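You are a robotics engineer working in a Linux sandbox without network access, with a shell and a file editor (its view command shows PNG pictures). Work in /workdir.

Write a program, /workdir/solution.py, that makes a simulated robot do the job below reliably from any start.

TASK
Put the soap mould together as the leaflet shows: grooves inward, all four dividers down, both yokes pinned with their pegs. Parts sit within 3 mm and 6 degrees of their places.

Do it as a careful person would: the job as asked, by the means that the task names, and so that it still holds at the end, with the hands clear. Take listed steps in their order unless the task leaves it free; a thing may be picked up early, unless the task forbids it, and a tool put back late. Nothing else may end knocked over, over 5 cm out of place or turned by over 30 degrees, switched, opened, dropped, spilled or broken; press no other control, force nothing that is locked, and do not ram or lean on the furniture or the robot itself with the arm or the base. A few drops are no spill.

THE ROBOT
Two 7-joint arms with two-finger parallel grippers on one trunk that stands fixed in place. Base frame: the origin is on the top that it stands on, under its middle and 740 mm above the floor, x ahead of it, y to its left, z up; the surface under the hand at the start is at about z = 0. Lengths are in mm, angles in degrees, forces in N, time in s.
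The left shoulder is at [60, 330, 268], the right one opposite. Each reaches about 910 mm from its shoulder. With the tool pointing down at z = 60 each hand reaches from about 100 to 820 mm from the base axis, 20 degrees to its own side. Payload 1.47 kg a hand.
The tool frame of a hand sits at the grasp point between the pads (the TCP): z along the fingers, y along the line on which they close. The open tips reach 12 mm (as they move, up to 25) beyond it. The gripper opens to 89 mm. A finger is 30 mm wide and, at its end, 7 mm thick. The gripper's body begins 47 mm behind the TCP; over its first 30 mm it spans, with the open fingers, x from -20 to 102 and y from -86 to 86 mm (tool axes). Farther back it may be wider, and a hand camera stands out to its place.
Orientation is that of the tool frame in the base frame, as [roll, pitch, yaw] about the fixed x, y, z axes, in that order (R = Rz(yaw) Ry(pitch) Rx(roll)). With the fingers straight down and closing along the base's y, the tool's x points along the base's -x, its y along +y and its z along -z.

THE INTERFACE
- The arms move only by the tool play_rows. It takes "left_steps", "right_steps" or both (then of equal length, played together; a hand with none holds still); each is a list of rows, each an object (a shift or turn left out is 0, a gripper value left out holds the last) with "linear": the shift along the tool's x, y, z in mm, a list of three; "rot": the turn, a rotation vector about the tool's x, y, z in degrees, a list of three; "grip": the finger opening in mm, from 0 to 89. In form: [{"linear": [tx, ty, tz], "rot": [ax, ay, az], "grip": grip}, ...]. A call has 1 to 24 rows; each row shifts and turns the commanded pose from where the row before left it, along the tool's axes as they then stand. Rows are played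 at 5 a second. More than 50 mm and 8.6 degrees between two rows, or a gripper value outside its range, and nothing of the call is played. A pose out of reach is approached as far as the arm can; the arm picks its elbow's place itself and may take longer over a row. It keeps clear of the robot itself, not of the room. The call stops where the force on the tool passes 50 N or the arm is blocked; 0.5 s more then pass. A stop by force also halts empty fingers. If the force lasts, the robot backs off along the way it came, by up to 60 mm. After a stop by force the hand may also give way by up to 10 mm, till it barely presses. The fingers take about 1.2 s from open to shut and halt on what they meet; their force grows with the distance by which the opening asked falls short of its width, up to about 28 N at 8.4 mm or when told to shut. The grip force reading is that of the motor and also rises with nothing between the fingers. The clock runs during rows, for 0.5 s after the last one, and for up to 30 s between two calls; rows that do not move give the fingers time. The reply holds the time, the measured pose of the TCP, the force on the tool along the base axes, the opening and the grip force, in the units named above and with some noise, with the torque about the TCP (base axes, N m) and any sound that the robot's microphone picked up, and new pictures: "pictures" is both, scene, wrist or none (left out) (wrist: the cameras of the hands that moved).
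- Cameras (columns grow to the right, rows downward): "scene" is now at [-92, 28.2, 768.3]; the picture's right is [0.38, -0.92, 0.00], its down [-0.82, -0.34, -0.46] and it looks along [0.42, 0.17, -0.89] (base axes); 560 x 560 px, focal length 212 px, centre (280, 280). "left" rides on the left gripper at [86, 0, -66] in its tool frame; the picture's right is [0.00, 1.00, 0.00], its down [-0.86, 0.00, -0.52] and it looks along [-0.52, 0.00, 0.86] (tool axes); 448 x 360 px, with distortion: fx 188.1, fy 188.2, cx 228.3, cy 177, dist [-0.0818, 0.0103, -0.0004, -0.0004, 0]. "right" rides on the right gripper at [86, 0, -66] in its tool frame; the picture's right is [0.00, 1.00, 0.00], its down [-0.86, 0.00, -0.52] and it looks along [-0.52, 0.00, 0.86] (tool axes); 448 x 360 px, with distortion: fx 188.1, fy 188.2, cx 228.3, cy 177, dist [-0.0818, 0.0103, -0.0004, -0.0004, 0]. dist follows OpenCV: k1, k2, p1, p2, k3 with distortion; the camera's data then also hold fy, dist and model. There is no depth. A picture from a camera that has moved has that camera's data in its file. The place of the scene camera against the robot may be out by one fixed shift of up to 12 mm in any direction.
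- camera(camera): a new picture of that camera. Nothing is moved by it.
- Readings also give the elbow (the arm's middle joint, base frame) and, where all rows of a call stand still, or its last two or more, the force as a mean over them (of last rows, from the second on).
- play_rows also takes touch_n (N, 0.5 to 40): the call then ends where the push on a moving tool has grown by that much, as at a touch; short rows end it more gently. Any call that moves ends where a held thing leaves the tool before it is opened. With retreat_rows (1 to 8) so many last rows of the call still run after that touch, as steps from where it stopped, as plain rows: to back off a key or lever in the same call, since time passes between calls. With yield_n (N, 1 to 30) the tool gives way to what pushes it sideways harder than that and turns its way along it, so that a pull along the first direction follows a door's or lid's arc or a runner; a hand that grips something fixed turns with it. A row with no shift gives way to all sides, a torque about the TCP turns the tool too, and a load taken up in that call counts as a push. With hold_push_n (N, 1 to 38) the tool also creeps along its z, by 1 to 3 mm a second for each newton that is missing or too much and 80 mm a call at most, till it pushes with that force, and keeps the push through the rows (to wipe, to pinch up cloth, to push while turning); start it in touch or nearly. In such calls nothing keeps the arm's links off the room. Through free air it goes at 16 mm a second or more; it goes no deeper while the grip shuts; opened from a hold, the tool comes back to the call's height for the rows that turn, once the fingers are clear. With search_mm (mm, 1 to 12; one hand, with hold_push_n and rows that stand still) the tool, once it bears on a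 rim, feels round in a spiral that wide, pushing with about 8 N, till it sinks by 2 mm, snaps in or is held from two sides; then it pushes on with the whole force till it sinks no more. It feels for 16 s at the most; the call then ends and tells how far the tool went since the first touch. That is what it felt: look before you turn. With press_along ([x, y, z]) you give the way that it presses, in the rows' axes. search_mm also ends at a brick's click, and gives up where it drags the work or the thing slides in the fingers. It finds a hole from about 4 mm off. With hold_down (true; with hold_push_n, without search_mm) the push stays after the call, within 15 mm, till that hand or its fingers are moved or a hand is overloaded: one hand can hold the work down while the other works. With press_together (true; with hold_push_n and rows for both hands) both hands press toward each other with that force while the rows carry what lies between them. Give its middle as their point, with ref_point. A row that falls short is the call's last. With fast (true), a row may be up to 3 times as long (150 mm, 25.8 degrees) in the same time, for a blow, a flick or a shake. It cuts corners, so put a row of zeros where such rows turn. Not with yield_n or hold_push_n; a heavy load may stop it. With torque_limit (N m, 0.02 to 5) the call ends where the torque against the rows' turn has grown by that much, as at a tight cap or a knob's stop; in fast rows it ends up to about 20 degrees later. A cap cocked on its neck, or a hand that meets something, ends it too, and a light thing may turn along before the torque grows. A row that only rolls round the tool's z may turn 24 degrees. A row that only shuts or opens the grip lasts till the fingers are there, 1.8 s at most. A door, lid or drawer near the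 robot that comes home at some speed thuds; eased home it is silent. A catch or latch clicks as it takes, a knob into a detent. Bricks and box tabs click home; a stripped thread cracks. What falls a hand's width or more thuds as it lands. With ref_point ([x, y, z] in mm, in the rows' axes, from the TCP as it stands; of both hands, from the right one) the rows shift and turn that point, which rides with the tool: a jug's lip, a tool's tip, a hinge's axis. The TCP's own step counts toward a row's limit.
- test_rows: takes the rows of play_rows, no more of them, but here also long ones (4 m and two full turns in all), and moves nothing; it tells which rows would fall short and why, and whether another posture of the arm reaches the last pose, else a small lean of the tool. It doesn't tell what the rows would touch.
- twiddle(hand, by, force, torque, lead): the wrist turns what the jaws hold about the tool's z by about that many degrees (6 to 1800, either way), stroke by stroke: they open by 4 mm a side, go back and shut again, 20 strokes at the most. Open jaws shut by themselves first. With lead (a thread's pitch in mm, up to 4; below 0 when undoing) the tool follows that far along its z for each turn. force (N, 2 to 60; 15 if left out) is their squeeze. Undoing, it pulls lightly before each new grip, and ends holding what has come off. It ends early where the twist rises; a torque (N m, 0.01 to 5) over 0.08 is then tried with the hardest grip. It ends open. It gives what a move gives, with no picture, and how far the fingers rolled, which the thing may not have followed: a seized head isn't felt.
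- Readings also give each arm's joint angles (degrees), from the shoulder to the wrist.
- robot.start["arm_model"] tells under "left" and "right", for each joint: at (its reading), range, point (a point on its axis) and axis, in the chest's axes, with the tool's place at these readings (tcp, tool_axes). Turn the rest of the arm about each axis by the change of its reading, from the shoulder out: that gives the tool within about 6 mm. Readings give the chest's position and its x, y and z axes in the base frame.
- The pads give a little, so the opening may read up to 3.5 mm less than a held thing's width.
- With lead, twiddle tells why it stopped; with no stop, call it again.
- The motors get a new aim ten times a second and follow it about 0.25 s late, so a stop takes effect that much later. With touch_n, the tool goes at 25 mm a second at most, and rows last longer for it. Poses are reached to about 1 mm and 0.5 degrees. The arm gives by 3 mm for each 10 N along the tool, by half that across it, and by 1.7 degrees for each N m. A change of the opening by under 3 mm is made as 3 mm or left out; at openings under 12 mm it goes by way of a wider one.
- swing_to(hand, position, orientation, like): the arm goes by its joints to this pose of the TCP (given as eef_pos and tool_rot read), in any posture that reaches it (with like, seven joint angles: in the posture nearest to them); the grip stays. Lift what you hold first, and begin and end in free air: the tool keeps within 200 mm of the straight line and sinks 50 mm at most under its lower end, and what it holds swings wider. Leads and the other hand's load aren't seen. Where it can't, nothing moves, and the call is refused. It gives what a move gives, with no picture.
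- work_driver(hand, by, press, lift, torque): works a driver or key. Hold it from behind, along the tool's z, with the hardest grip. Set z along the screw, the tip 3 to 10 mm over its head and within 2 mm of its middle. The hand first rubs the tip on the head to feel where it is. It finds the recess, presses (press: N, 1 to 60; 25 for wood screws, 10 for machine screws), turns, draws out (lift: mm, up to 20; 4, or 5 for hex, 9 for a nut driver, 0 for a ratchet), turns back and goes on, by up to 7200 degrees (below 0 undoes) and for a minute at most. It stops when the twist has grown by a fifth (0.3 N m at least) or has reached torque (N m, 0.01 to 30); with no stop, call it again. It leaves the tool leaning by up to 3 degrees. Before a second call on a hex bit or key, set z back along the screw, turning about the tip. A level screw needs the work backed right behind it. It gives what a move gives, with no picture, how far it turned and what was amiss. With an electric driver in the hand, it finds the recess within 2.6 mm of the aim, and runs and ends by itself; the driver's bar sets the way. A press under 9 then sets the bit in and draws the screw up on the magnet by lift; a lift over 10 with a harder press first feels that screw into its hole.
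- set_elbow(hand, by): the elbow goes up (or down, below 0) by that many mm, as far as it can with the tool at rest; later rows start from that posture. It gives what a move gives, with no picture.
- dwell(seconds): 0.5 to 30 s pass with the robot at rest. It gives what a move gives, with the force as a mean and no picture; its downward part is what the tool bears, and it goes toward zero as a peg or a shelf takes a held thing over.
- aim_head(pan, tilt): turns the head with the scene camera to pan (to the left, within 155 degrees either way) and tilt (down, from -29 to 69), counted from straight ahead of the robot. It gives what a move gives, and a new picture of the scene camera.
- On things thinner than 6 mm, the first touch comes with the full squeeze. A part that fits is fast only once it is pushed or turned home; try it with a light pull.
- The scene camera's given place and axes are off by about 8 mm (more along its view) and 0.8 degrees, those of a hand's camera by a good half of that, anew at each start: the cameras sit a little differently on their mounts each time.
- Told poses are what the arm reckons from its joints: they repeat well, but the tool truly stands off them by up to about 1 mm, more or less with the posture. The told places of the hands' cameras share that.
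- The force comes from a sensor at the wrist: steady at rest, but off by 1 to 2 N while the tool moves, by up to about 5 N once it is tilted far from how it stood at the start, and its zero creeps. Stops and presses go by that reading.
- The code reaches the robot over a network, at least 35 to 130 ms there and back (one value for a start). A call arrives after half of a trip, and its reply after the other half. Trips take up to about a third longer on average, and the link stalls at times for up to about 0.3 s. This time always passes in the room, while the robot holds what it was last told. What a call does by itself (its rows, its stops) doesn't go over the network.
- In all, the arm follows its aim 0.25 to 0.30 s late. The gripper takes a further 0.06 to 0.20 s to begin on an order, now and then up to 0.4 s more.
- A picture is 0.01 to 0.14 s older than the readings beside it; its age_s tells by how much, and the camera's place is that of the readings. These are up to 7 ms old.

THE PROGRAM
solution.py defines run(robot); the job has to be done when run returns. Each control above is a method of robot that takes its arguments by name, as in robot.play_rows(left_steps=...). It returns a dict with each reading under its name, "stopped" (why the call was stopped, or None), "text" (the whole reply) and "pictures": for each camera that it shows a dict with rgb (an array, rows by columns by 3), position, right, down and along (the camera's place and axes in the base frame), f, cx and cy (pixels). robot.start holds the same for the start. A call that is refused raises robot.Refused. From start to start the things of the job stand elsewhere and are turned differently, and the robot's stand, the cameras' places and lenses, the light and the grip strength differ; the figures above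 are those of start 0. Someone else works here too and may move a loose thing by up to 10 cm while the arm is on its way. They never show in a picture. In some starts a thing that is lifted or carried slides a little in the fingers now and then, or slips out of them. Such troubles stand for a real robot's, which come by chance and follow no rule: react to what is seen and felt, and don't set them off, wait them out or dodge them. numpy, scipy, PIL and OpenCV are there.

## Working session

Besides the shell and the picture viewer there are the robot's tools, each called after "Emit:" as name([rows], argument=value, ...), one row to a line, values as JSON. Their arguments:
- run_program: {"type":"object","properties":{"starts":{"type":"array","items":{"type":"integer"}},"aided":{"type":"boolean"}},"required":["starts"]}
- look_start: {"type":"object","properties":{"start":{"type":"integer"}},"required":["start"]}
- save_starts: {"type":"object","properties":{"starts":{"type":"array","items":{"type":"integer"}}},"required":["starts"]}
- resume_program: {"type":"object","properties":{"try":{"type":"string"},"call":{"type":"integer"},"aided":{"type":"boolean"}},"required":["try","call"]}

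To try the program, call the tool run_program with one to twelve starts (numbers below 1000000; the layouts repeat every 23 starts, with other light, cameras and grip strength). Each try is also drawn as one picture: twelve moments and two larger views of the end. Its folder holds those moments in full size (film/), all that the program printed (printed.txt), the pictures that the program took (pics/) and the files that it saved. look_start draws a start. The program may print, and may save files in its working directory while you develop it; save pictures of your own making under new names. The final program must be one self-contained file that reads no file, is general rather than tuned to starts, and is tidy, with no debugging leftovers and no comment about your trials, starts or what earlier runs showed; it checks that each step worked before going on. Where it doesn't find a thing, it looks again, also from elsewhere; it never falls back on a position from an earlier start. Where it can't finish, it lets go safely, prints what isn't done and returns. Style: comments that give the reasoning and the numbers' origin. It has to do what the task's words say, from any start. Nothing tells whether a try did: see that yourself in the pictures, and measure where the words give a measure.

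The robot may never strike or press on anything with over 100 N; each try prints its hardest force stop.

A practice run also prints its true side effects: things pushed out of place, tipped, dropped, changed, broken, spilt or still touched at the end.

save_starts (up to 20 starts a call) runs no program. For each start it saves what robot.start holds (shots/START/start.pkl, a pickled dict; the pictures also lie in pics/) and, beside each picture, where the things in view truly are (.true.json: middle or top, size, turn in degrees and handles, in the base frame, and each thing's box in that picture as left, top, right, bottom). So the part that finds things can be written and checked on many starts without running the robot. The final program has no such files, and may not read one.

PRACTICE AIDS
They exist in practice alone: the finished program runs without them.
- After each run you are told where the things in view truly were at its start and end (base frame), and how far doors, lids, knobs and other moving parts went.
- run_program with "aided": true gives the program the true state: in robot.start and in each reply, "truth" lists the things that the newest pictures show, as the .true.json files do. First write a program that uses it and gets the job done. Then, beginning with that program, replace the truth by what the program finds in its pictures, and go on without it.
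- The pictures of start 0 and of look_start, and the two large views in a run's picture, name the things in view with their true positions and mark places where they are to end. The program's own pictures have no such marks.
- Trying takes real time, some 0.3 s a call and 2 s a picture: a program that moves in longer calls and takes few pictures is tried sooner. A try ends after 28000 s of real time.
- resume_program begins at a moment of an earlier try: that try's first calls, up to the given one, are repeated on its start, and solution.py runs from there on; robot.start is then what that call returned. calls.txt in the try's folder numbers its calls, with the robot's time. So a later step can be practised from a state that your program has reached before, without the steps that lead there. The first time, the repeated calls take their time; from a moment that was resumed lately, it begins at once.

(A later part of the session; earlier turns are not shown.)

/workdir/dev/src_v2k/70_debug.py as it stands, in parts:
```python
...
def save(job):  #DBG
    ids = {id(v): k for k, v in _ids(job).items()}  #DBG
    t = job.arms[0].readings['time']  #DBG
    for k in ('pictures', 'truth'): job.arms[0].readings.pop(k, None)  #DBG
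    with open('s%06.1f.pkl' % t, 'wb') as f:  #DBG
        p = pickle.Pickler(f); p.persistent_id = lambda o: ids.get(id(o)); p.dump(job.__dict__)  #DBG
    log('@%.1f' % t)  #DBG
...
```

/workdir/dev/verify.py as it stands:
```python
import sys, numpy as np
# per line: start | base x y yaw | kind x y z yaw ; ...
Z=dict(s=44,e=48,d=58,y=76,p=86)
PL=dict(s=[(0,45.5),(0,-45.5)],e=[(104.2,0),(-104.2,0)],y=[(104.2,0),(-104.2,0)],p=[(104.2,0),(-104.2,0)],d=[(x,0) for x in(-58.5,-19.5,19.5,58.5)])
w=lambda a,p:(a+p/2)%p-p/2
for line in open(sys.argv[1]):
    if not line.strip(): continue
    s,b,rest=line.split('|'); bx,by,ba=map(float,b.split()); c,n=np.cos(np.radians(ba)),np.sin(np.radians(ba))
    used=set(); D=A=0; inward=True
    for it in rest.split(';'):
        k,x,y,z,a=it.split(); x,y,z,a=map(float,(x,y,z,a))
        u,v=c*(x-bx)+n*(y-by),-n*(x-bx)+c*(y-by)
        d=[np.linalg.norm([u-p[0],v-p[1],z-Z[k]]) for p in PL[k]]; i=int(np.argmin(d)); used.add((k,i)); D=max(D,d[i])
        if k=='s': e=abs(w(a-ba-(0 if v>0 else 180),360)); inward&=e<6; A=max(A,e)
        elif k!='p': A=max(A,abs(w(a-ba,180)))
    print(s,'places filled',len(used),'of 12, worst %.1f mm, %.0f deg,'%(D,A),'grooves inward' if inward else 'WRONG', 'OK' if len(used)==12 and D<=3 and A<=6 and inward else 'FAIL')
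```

```bash
cd /workdir; cat > dev/ends5.txt <<'EOF'
436|182 49 -95|s 136 53 44 85;e 190 153 48 -95;y 190 154 76 -95;p 190 153 86 90;s 227 45 44 -95;e 174 -54 48 -95;y 174 -54 76 -95;p 175 -54 86 137;d 183 69 58 -95;d 180 30 58 -95;d 186 108 58 -95;d 176 -9 58 -95
437|326 223 -78|s 370 232 44 -78;e 303 324 48 102;y 303 324 76 102;p 304 324 86 -4;s 281 213 44 102;e 348 121 48 -78;y 348 121 76 102;p 348 121 86 71;d 330 203 58 -78;d 321 241 58 -78;d 338 165 58 102;d 312 279 58 -78
438|232 -114 -177|s 230 -69 44 4;e 336 -108 48 3;y 337 -108 76 -176;p 128 -121 86 -109;s 235 -160 44 -176;e 129 -121 48 -177;y 128 -120 76 3;p 337 -108 86 40;d 175 -118 58 3;d 291 -110 58 -177;d 213 -116 58 3;d 252 -113 58 3
439|240 16 -89|s 285 16 44 -89;e 238 120 48 -89;y 242 -88 76 -89;p 237 120 86 173;s 194 15 44 91;e 242 -88 48 -89;y 237 120 76 91;p 242 -88 86 158;d 239 35 58 -89;d 241 -43 58 -89;d 238 74 58 -89;d 239 -4 58 -89
440|289 130 -91|s 335 129 44 -91;e 288 26 48 89;y 288 26 76 89;s 244 131 44 89;e 291 234 48 89;y 291 234 76 -91;p 289 26 86 -176;d 289 111 58 -91;d 290 189 58 -91;d 288 72 58 89;d 289 150 58 -91
441|247 14 -94|s 292 11 44 -93;e 253 118 48 86;y 241 -90 76 87;p 241 -90 86 156;s 201 17 44 87;e 241 -90 48 86;y 253 117 76 -93;p 253 118 86 -83;d 246 -5 58 -94;d 250 72 58 -94;d 248 34 58 -94;d 243 -44 58 -94
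442|315 275 -8|s 321 320 44 -8;e 212 288 48 -7;y 213 288 76 173;p 213 288 86 179;s 309 230 44 172;e 418 261 48 173;y 419 261 76 -8;p 419 261 86 -19;d 258 283 58 173;d 296 278 58 -8;d 373 267 58 -8;d 335 272 58 -8
443|180 14 -100|s 136 22 44 80;e 199 117 48 80;y 199 117 76 80;p 199 117 86 -44;s 225 6 44 -100;e 163 -89 48 -100;y 162 -88 76 80;p 163 -89 86 15;d 184 33 58 -100;d 190 72 58 -100;d 170 -43 58 -100;d 177 -5 58 -100
444|304 49 -18|s 291 5 44 163;e 205 80 48 162;y 405 18 76 163;p 405 19 86 73;s 318 92 44 -17;e 404 19 48 163;y 206 80 76 162;p 206 80 86 157;d 323 43 58 163;d 249 67 58 -17;d 286 55 58 -18;d 360 32 58 -18
445|304 117 1|s 304 163 44 1;e 408 118 48 -179;y 408 118 76 -179;p 409 118 86 -46;s 304 72 44 -179;e 200 116 48 -179;y 201 116 76 -179;p 200 116 86 144;d 284 117 58 1;d 362 119 58 1;d 246 117 58 1;d 324 118 58 1
446|305 -107 -155|s 285 -66 44 25;e 399 -63 48 -155;y 211 -152 76 25;p 399 -63 86 162;s 324 -149 44 -155;e 211 -153 48 25;y 399 -63 76 -155;p 211 -153 86 -179;d 251 -132 58 -155;d 286 -115 58 -155;d 357 -83 58 -155;d 322 -99 58 -155
EOF
python dev/verify.py dev/ends5.txt; cmp solution.py dev/solution_v2k.py && echo same; ls runs/067_start440/pics/*.png | tail -8; ls runs/067_start440 runs/067_start440/film; for s in 436 437 438 439 440 441 442 443 444 445 446; do echo "== $s"; cat runs/067_start$s/printed.txt; done
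```

```text
436 places filled 12 of 12, worst 2.2 mm, 0 deg, grooves inward OK
437 places filled 12 of 12, worst 2.2 mm, 0 deg, grooves inward OK
438 places filled 12 of 12, worst 1.9 mm, 1 deg, grooves inward OK
439 places filled 12 of 12, worst 1.4 mm, 0 deg, grooves inward OK
440 places filled 11 of 12, worst 1.8 mm, 0 deg, grooves inward FAIL
441 places filled 12 of 12, worst 1.6 mm, 1 deg, grooves inward OK
442 places filled 12 of 12, worst 1.9 mm, 1 deg, grooves inward OK
443 places filled 12 of 12, worst 1.2 mm, 0 deg, grooves inward OK
444 places filled 12 of 12, worst 2.9 mm, 1 deg, grooves inward OK
445 places filled 12 of 12, worst 1.4 mm, 0 deg, grooves inward OK
446 places filled 12 of 12, worst 2.0 mm, 0 deg, grooves inward OK
same
runs/067_start440/pics/425_right.png
runs/067_start440/pics/433_right.png
runs/067_start440/pics/438_right.png
runs/067_start440/pics/448_right.png
runs/067_start440/pics/450_right.png
runs/067_start440/pics/457_right.png
runs/067_start440/pics/466_left.png
runs/067_start440/pics/470_left.png
runs/067_start440:
calls.txt
film
film.png
pics
printed.txt
solution.py

runs/067_start440/film:
00_0s.png
01_27s.png
02_49s.png
03_121s.png
04_153s.png
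05_192s.png
06_240s.png
07_299s.png
08_370s.png
09_517s.png
10_647s.png
11_759s.png
== 436
The mould is put together.
== 437
Trying again: the grooved side does not show where it was.
The mould is put together.
== 438
Trying again: the yoke does not show where it was.
The mould is put together.
== 439
The mould is put together.
== 440
The mould is put together.
== 441
Trying again: the grooved side did not go down.
The mould is put together.
== 442
Trying again: the end block has slipped out of the fingers.
Trying again: the end block does not show where it was.
The mould is put together.
== 443
The mould is put together.
== 444
The mould is put together.
== 445
Trying again: the fingers did not get hold of the yoke.
The mould is put together.
== 446
Trying again: the grooved side did not go down.
Trying again: the grooved side has slipped out of the fingers.
The mould is put together.
```

View /workdir/runs/067_start440/film.png

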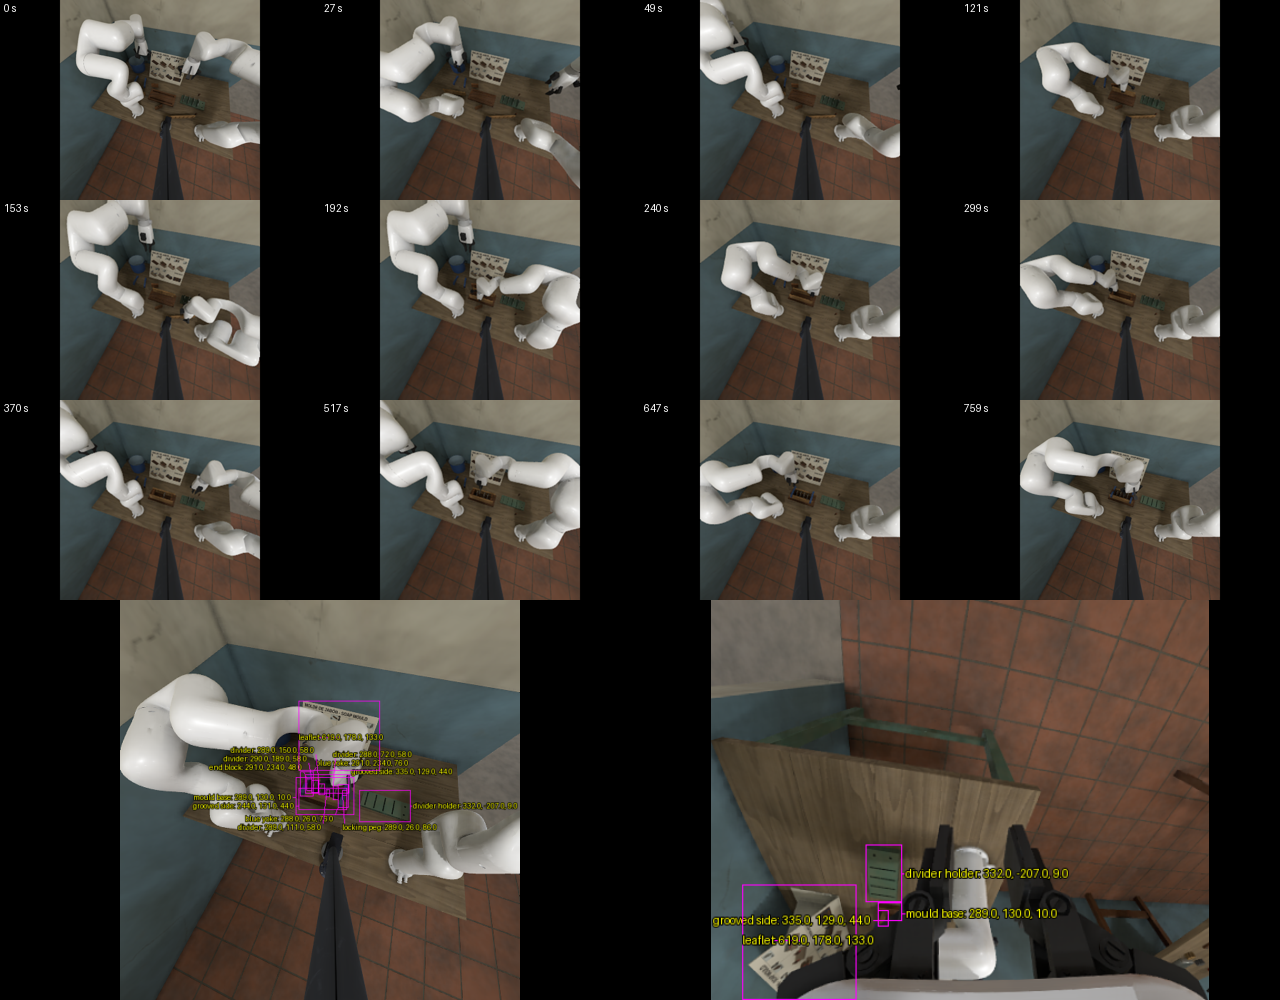

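```bash
cd /workdir; python -c "
from PIL import Image, ImageDraw
names=['425_right','457_right','466_left','470_left']
W,H=672,540
im=Image.new('RGB',(W*2,H*2))
for i,n in enumerate(names):
    a=Image.open('runs/067_start440/pics/%s.png'%n).convert('RGB').resize((W,H),Image.LANCZOS).point(lambda v:int(255*(v/255)**0.7)); ImageDraw.Draw(a).text((4,4),n,fill=(255,255,0)); im.paste(a,((i%2)*W,(i//2)*H))
im.save('dev/a.png')
"; tail -22 runs/067_start440/calls.txt | cut -c1-200
```

```text
402 719.6 s camera
403 727.9 s play_rows
404 728.0 s camera
405 729.7 s play_rows
406 732.3 s play_rows
407 734.2 s play_rows
408 736.0 s play_rows
409 737.2 s play_rows
410 738.9 s play_rows
411 739.0 s camera
412 741.6 s play_rows
413 744.0 s swing_to
414 745.7 s swing_to
415 748.2 s swing_to
416 750.6 s swing_to
417 752.3 s swing_to
418 753.0 s play_rows
419 754.6 s play_rows
420 754.7 s camera
421 757.7 s swing_to
422 758.5 s play_rows
423 758.5 s camera
```

View /workdir/dev/a.png

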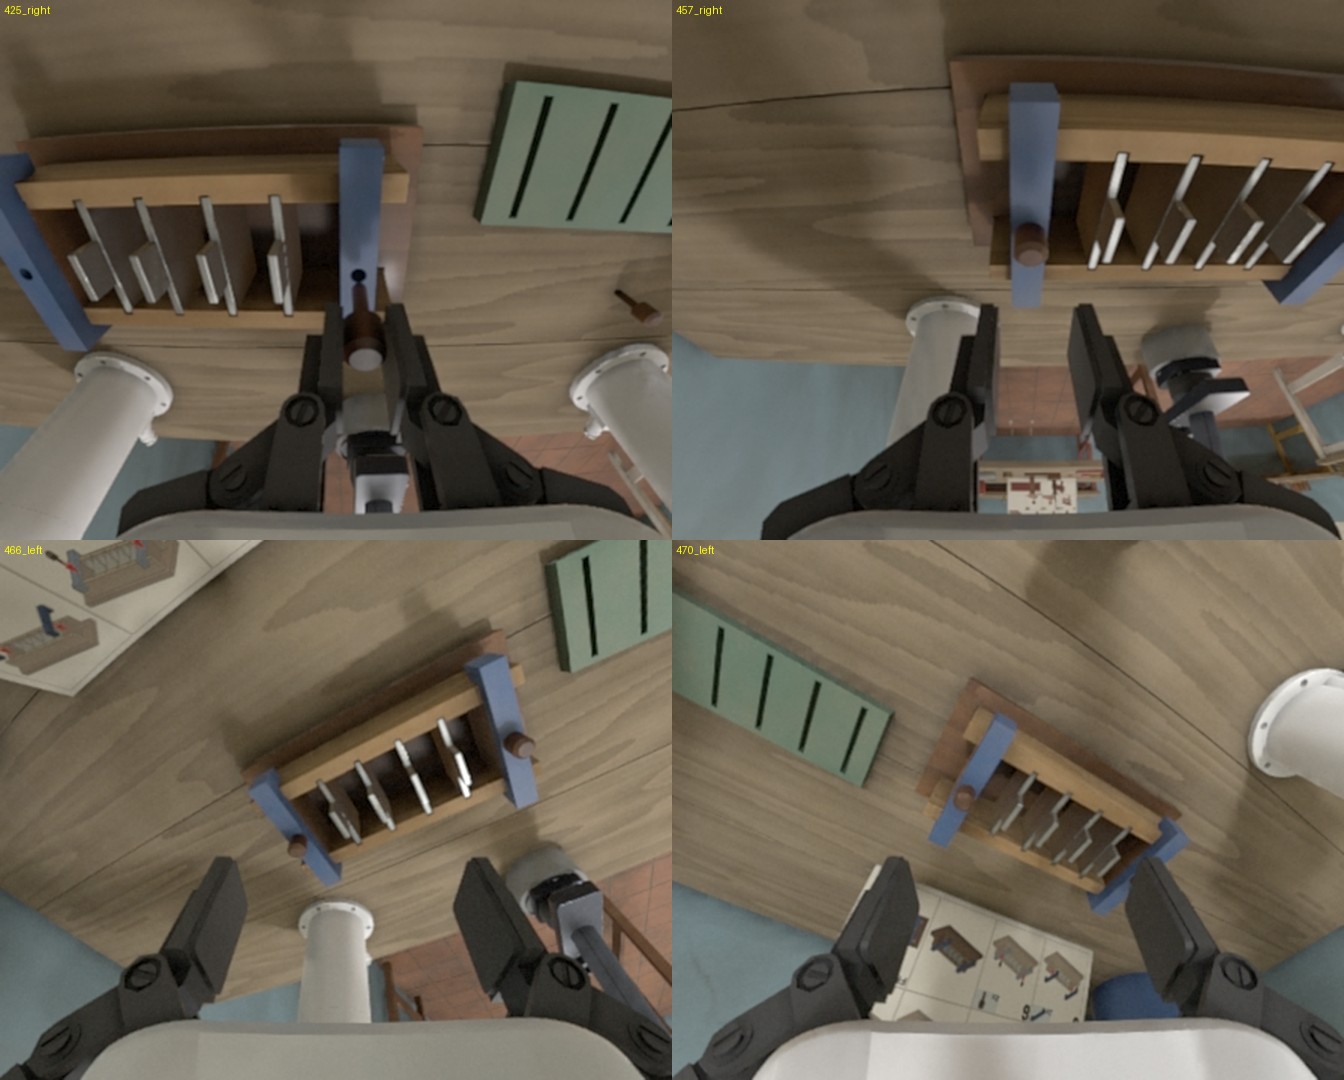

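```bash
cd /workdir; cmp solution.py runs/067_start446/solution.py && cmp solution.py runs/066_start424/solution.py && echo "same file as in the last 23 tries"; python -m py_compile solution.py && echo compiles; grep -nE "^\s*(import|from) " solution.py; echo "-- file access / aids / leftovers:"; grep -nE "\bopen\(|pickle|np\.(load|save)|imread|imwrite|\.save\(|\"truth\"|'truth'|DEBUG|TODO" solution.py; echo "-- prints:"; grep -n "print(" solution.py; echo "-- retries in the 23 tries:"; cat runs/066_start*/printed.txt runs/067_start*/printed.txt | sort | uniq -c | sort -rn; grep -l "slipped" runs/066_start*/printed.txt runs/067_start*/printed.txt | wc -l
```

```text
same file as in the last 23 tries
compiles
9:import bisect
10:import collections
11:import contextlib
12:import functools
13:import itertools
15:import cv2
16:import numpy as np
17:from scipy import ndimage
18:from scipy.spatial.distance import cdist
19:from scipy.spatial.transform import Rotation
-- file access / aids / leftovers:
-- prints:
2179:                    print(f'Trying again: {trouble}.')
2212:        print('The mould is put together.')
2216:        print(f'Not finished: {trouble}. Not in place: {", ".join(missing) or "nothing that could be seen"}.')
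-- retries in the 23 tries:
     23 The mould is put together.
      3 Trying again: the grooved side did not go down.
      3 Trying again: the fingers did not get hold of the peg.
      3 Trying again: the end block has slipped out of the fingers.
      3 Trying again: the divider has slipped out of the fingers.
      2 Trying again: the grooved side does not show where it was.
      2 Trying again: the fingers did not get hold of the yoke.
      1 Trying again: the yoke does not show where it was.
      1 Trying again: the peg has slipped out of the fingers.
      1 Trying again: the peg could not be taken where it lay.
      1 Trying again: the grooved side has slipped out of the fingers.
      1 Trying again: the end block does not show where it was.
6
```

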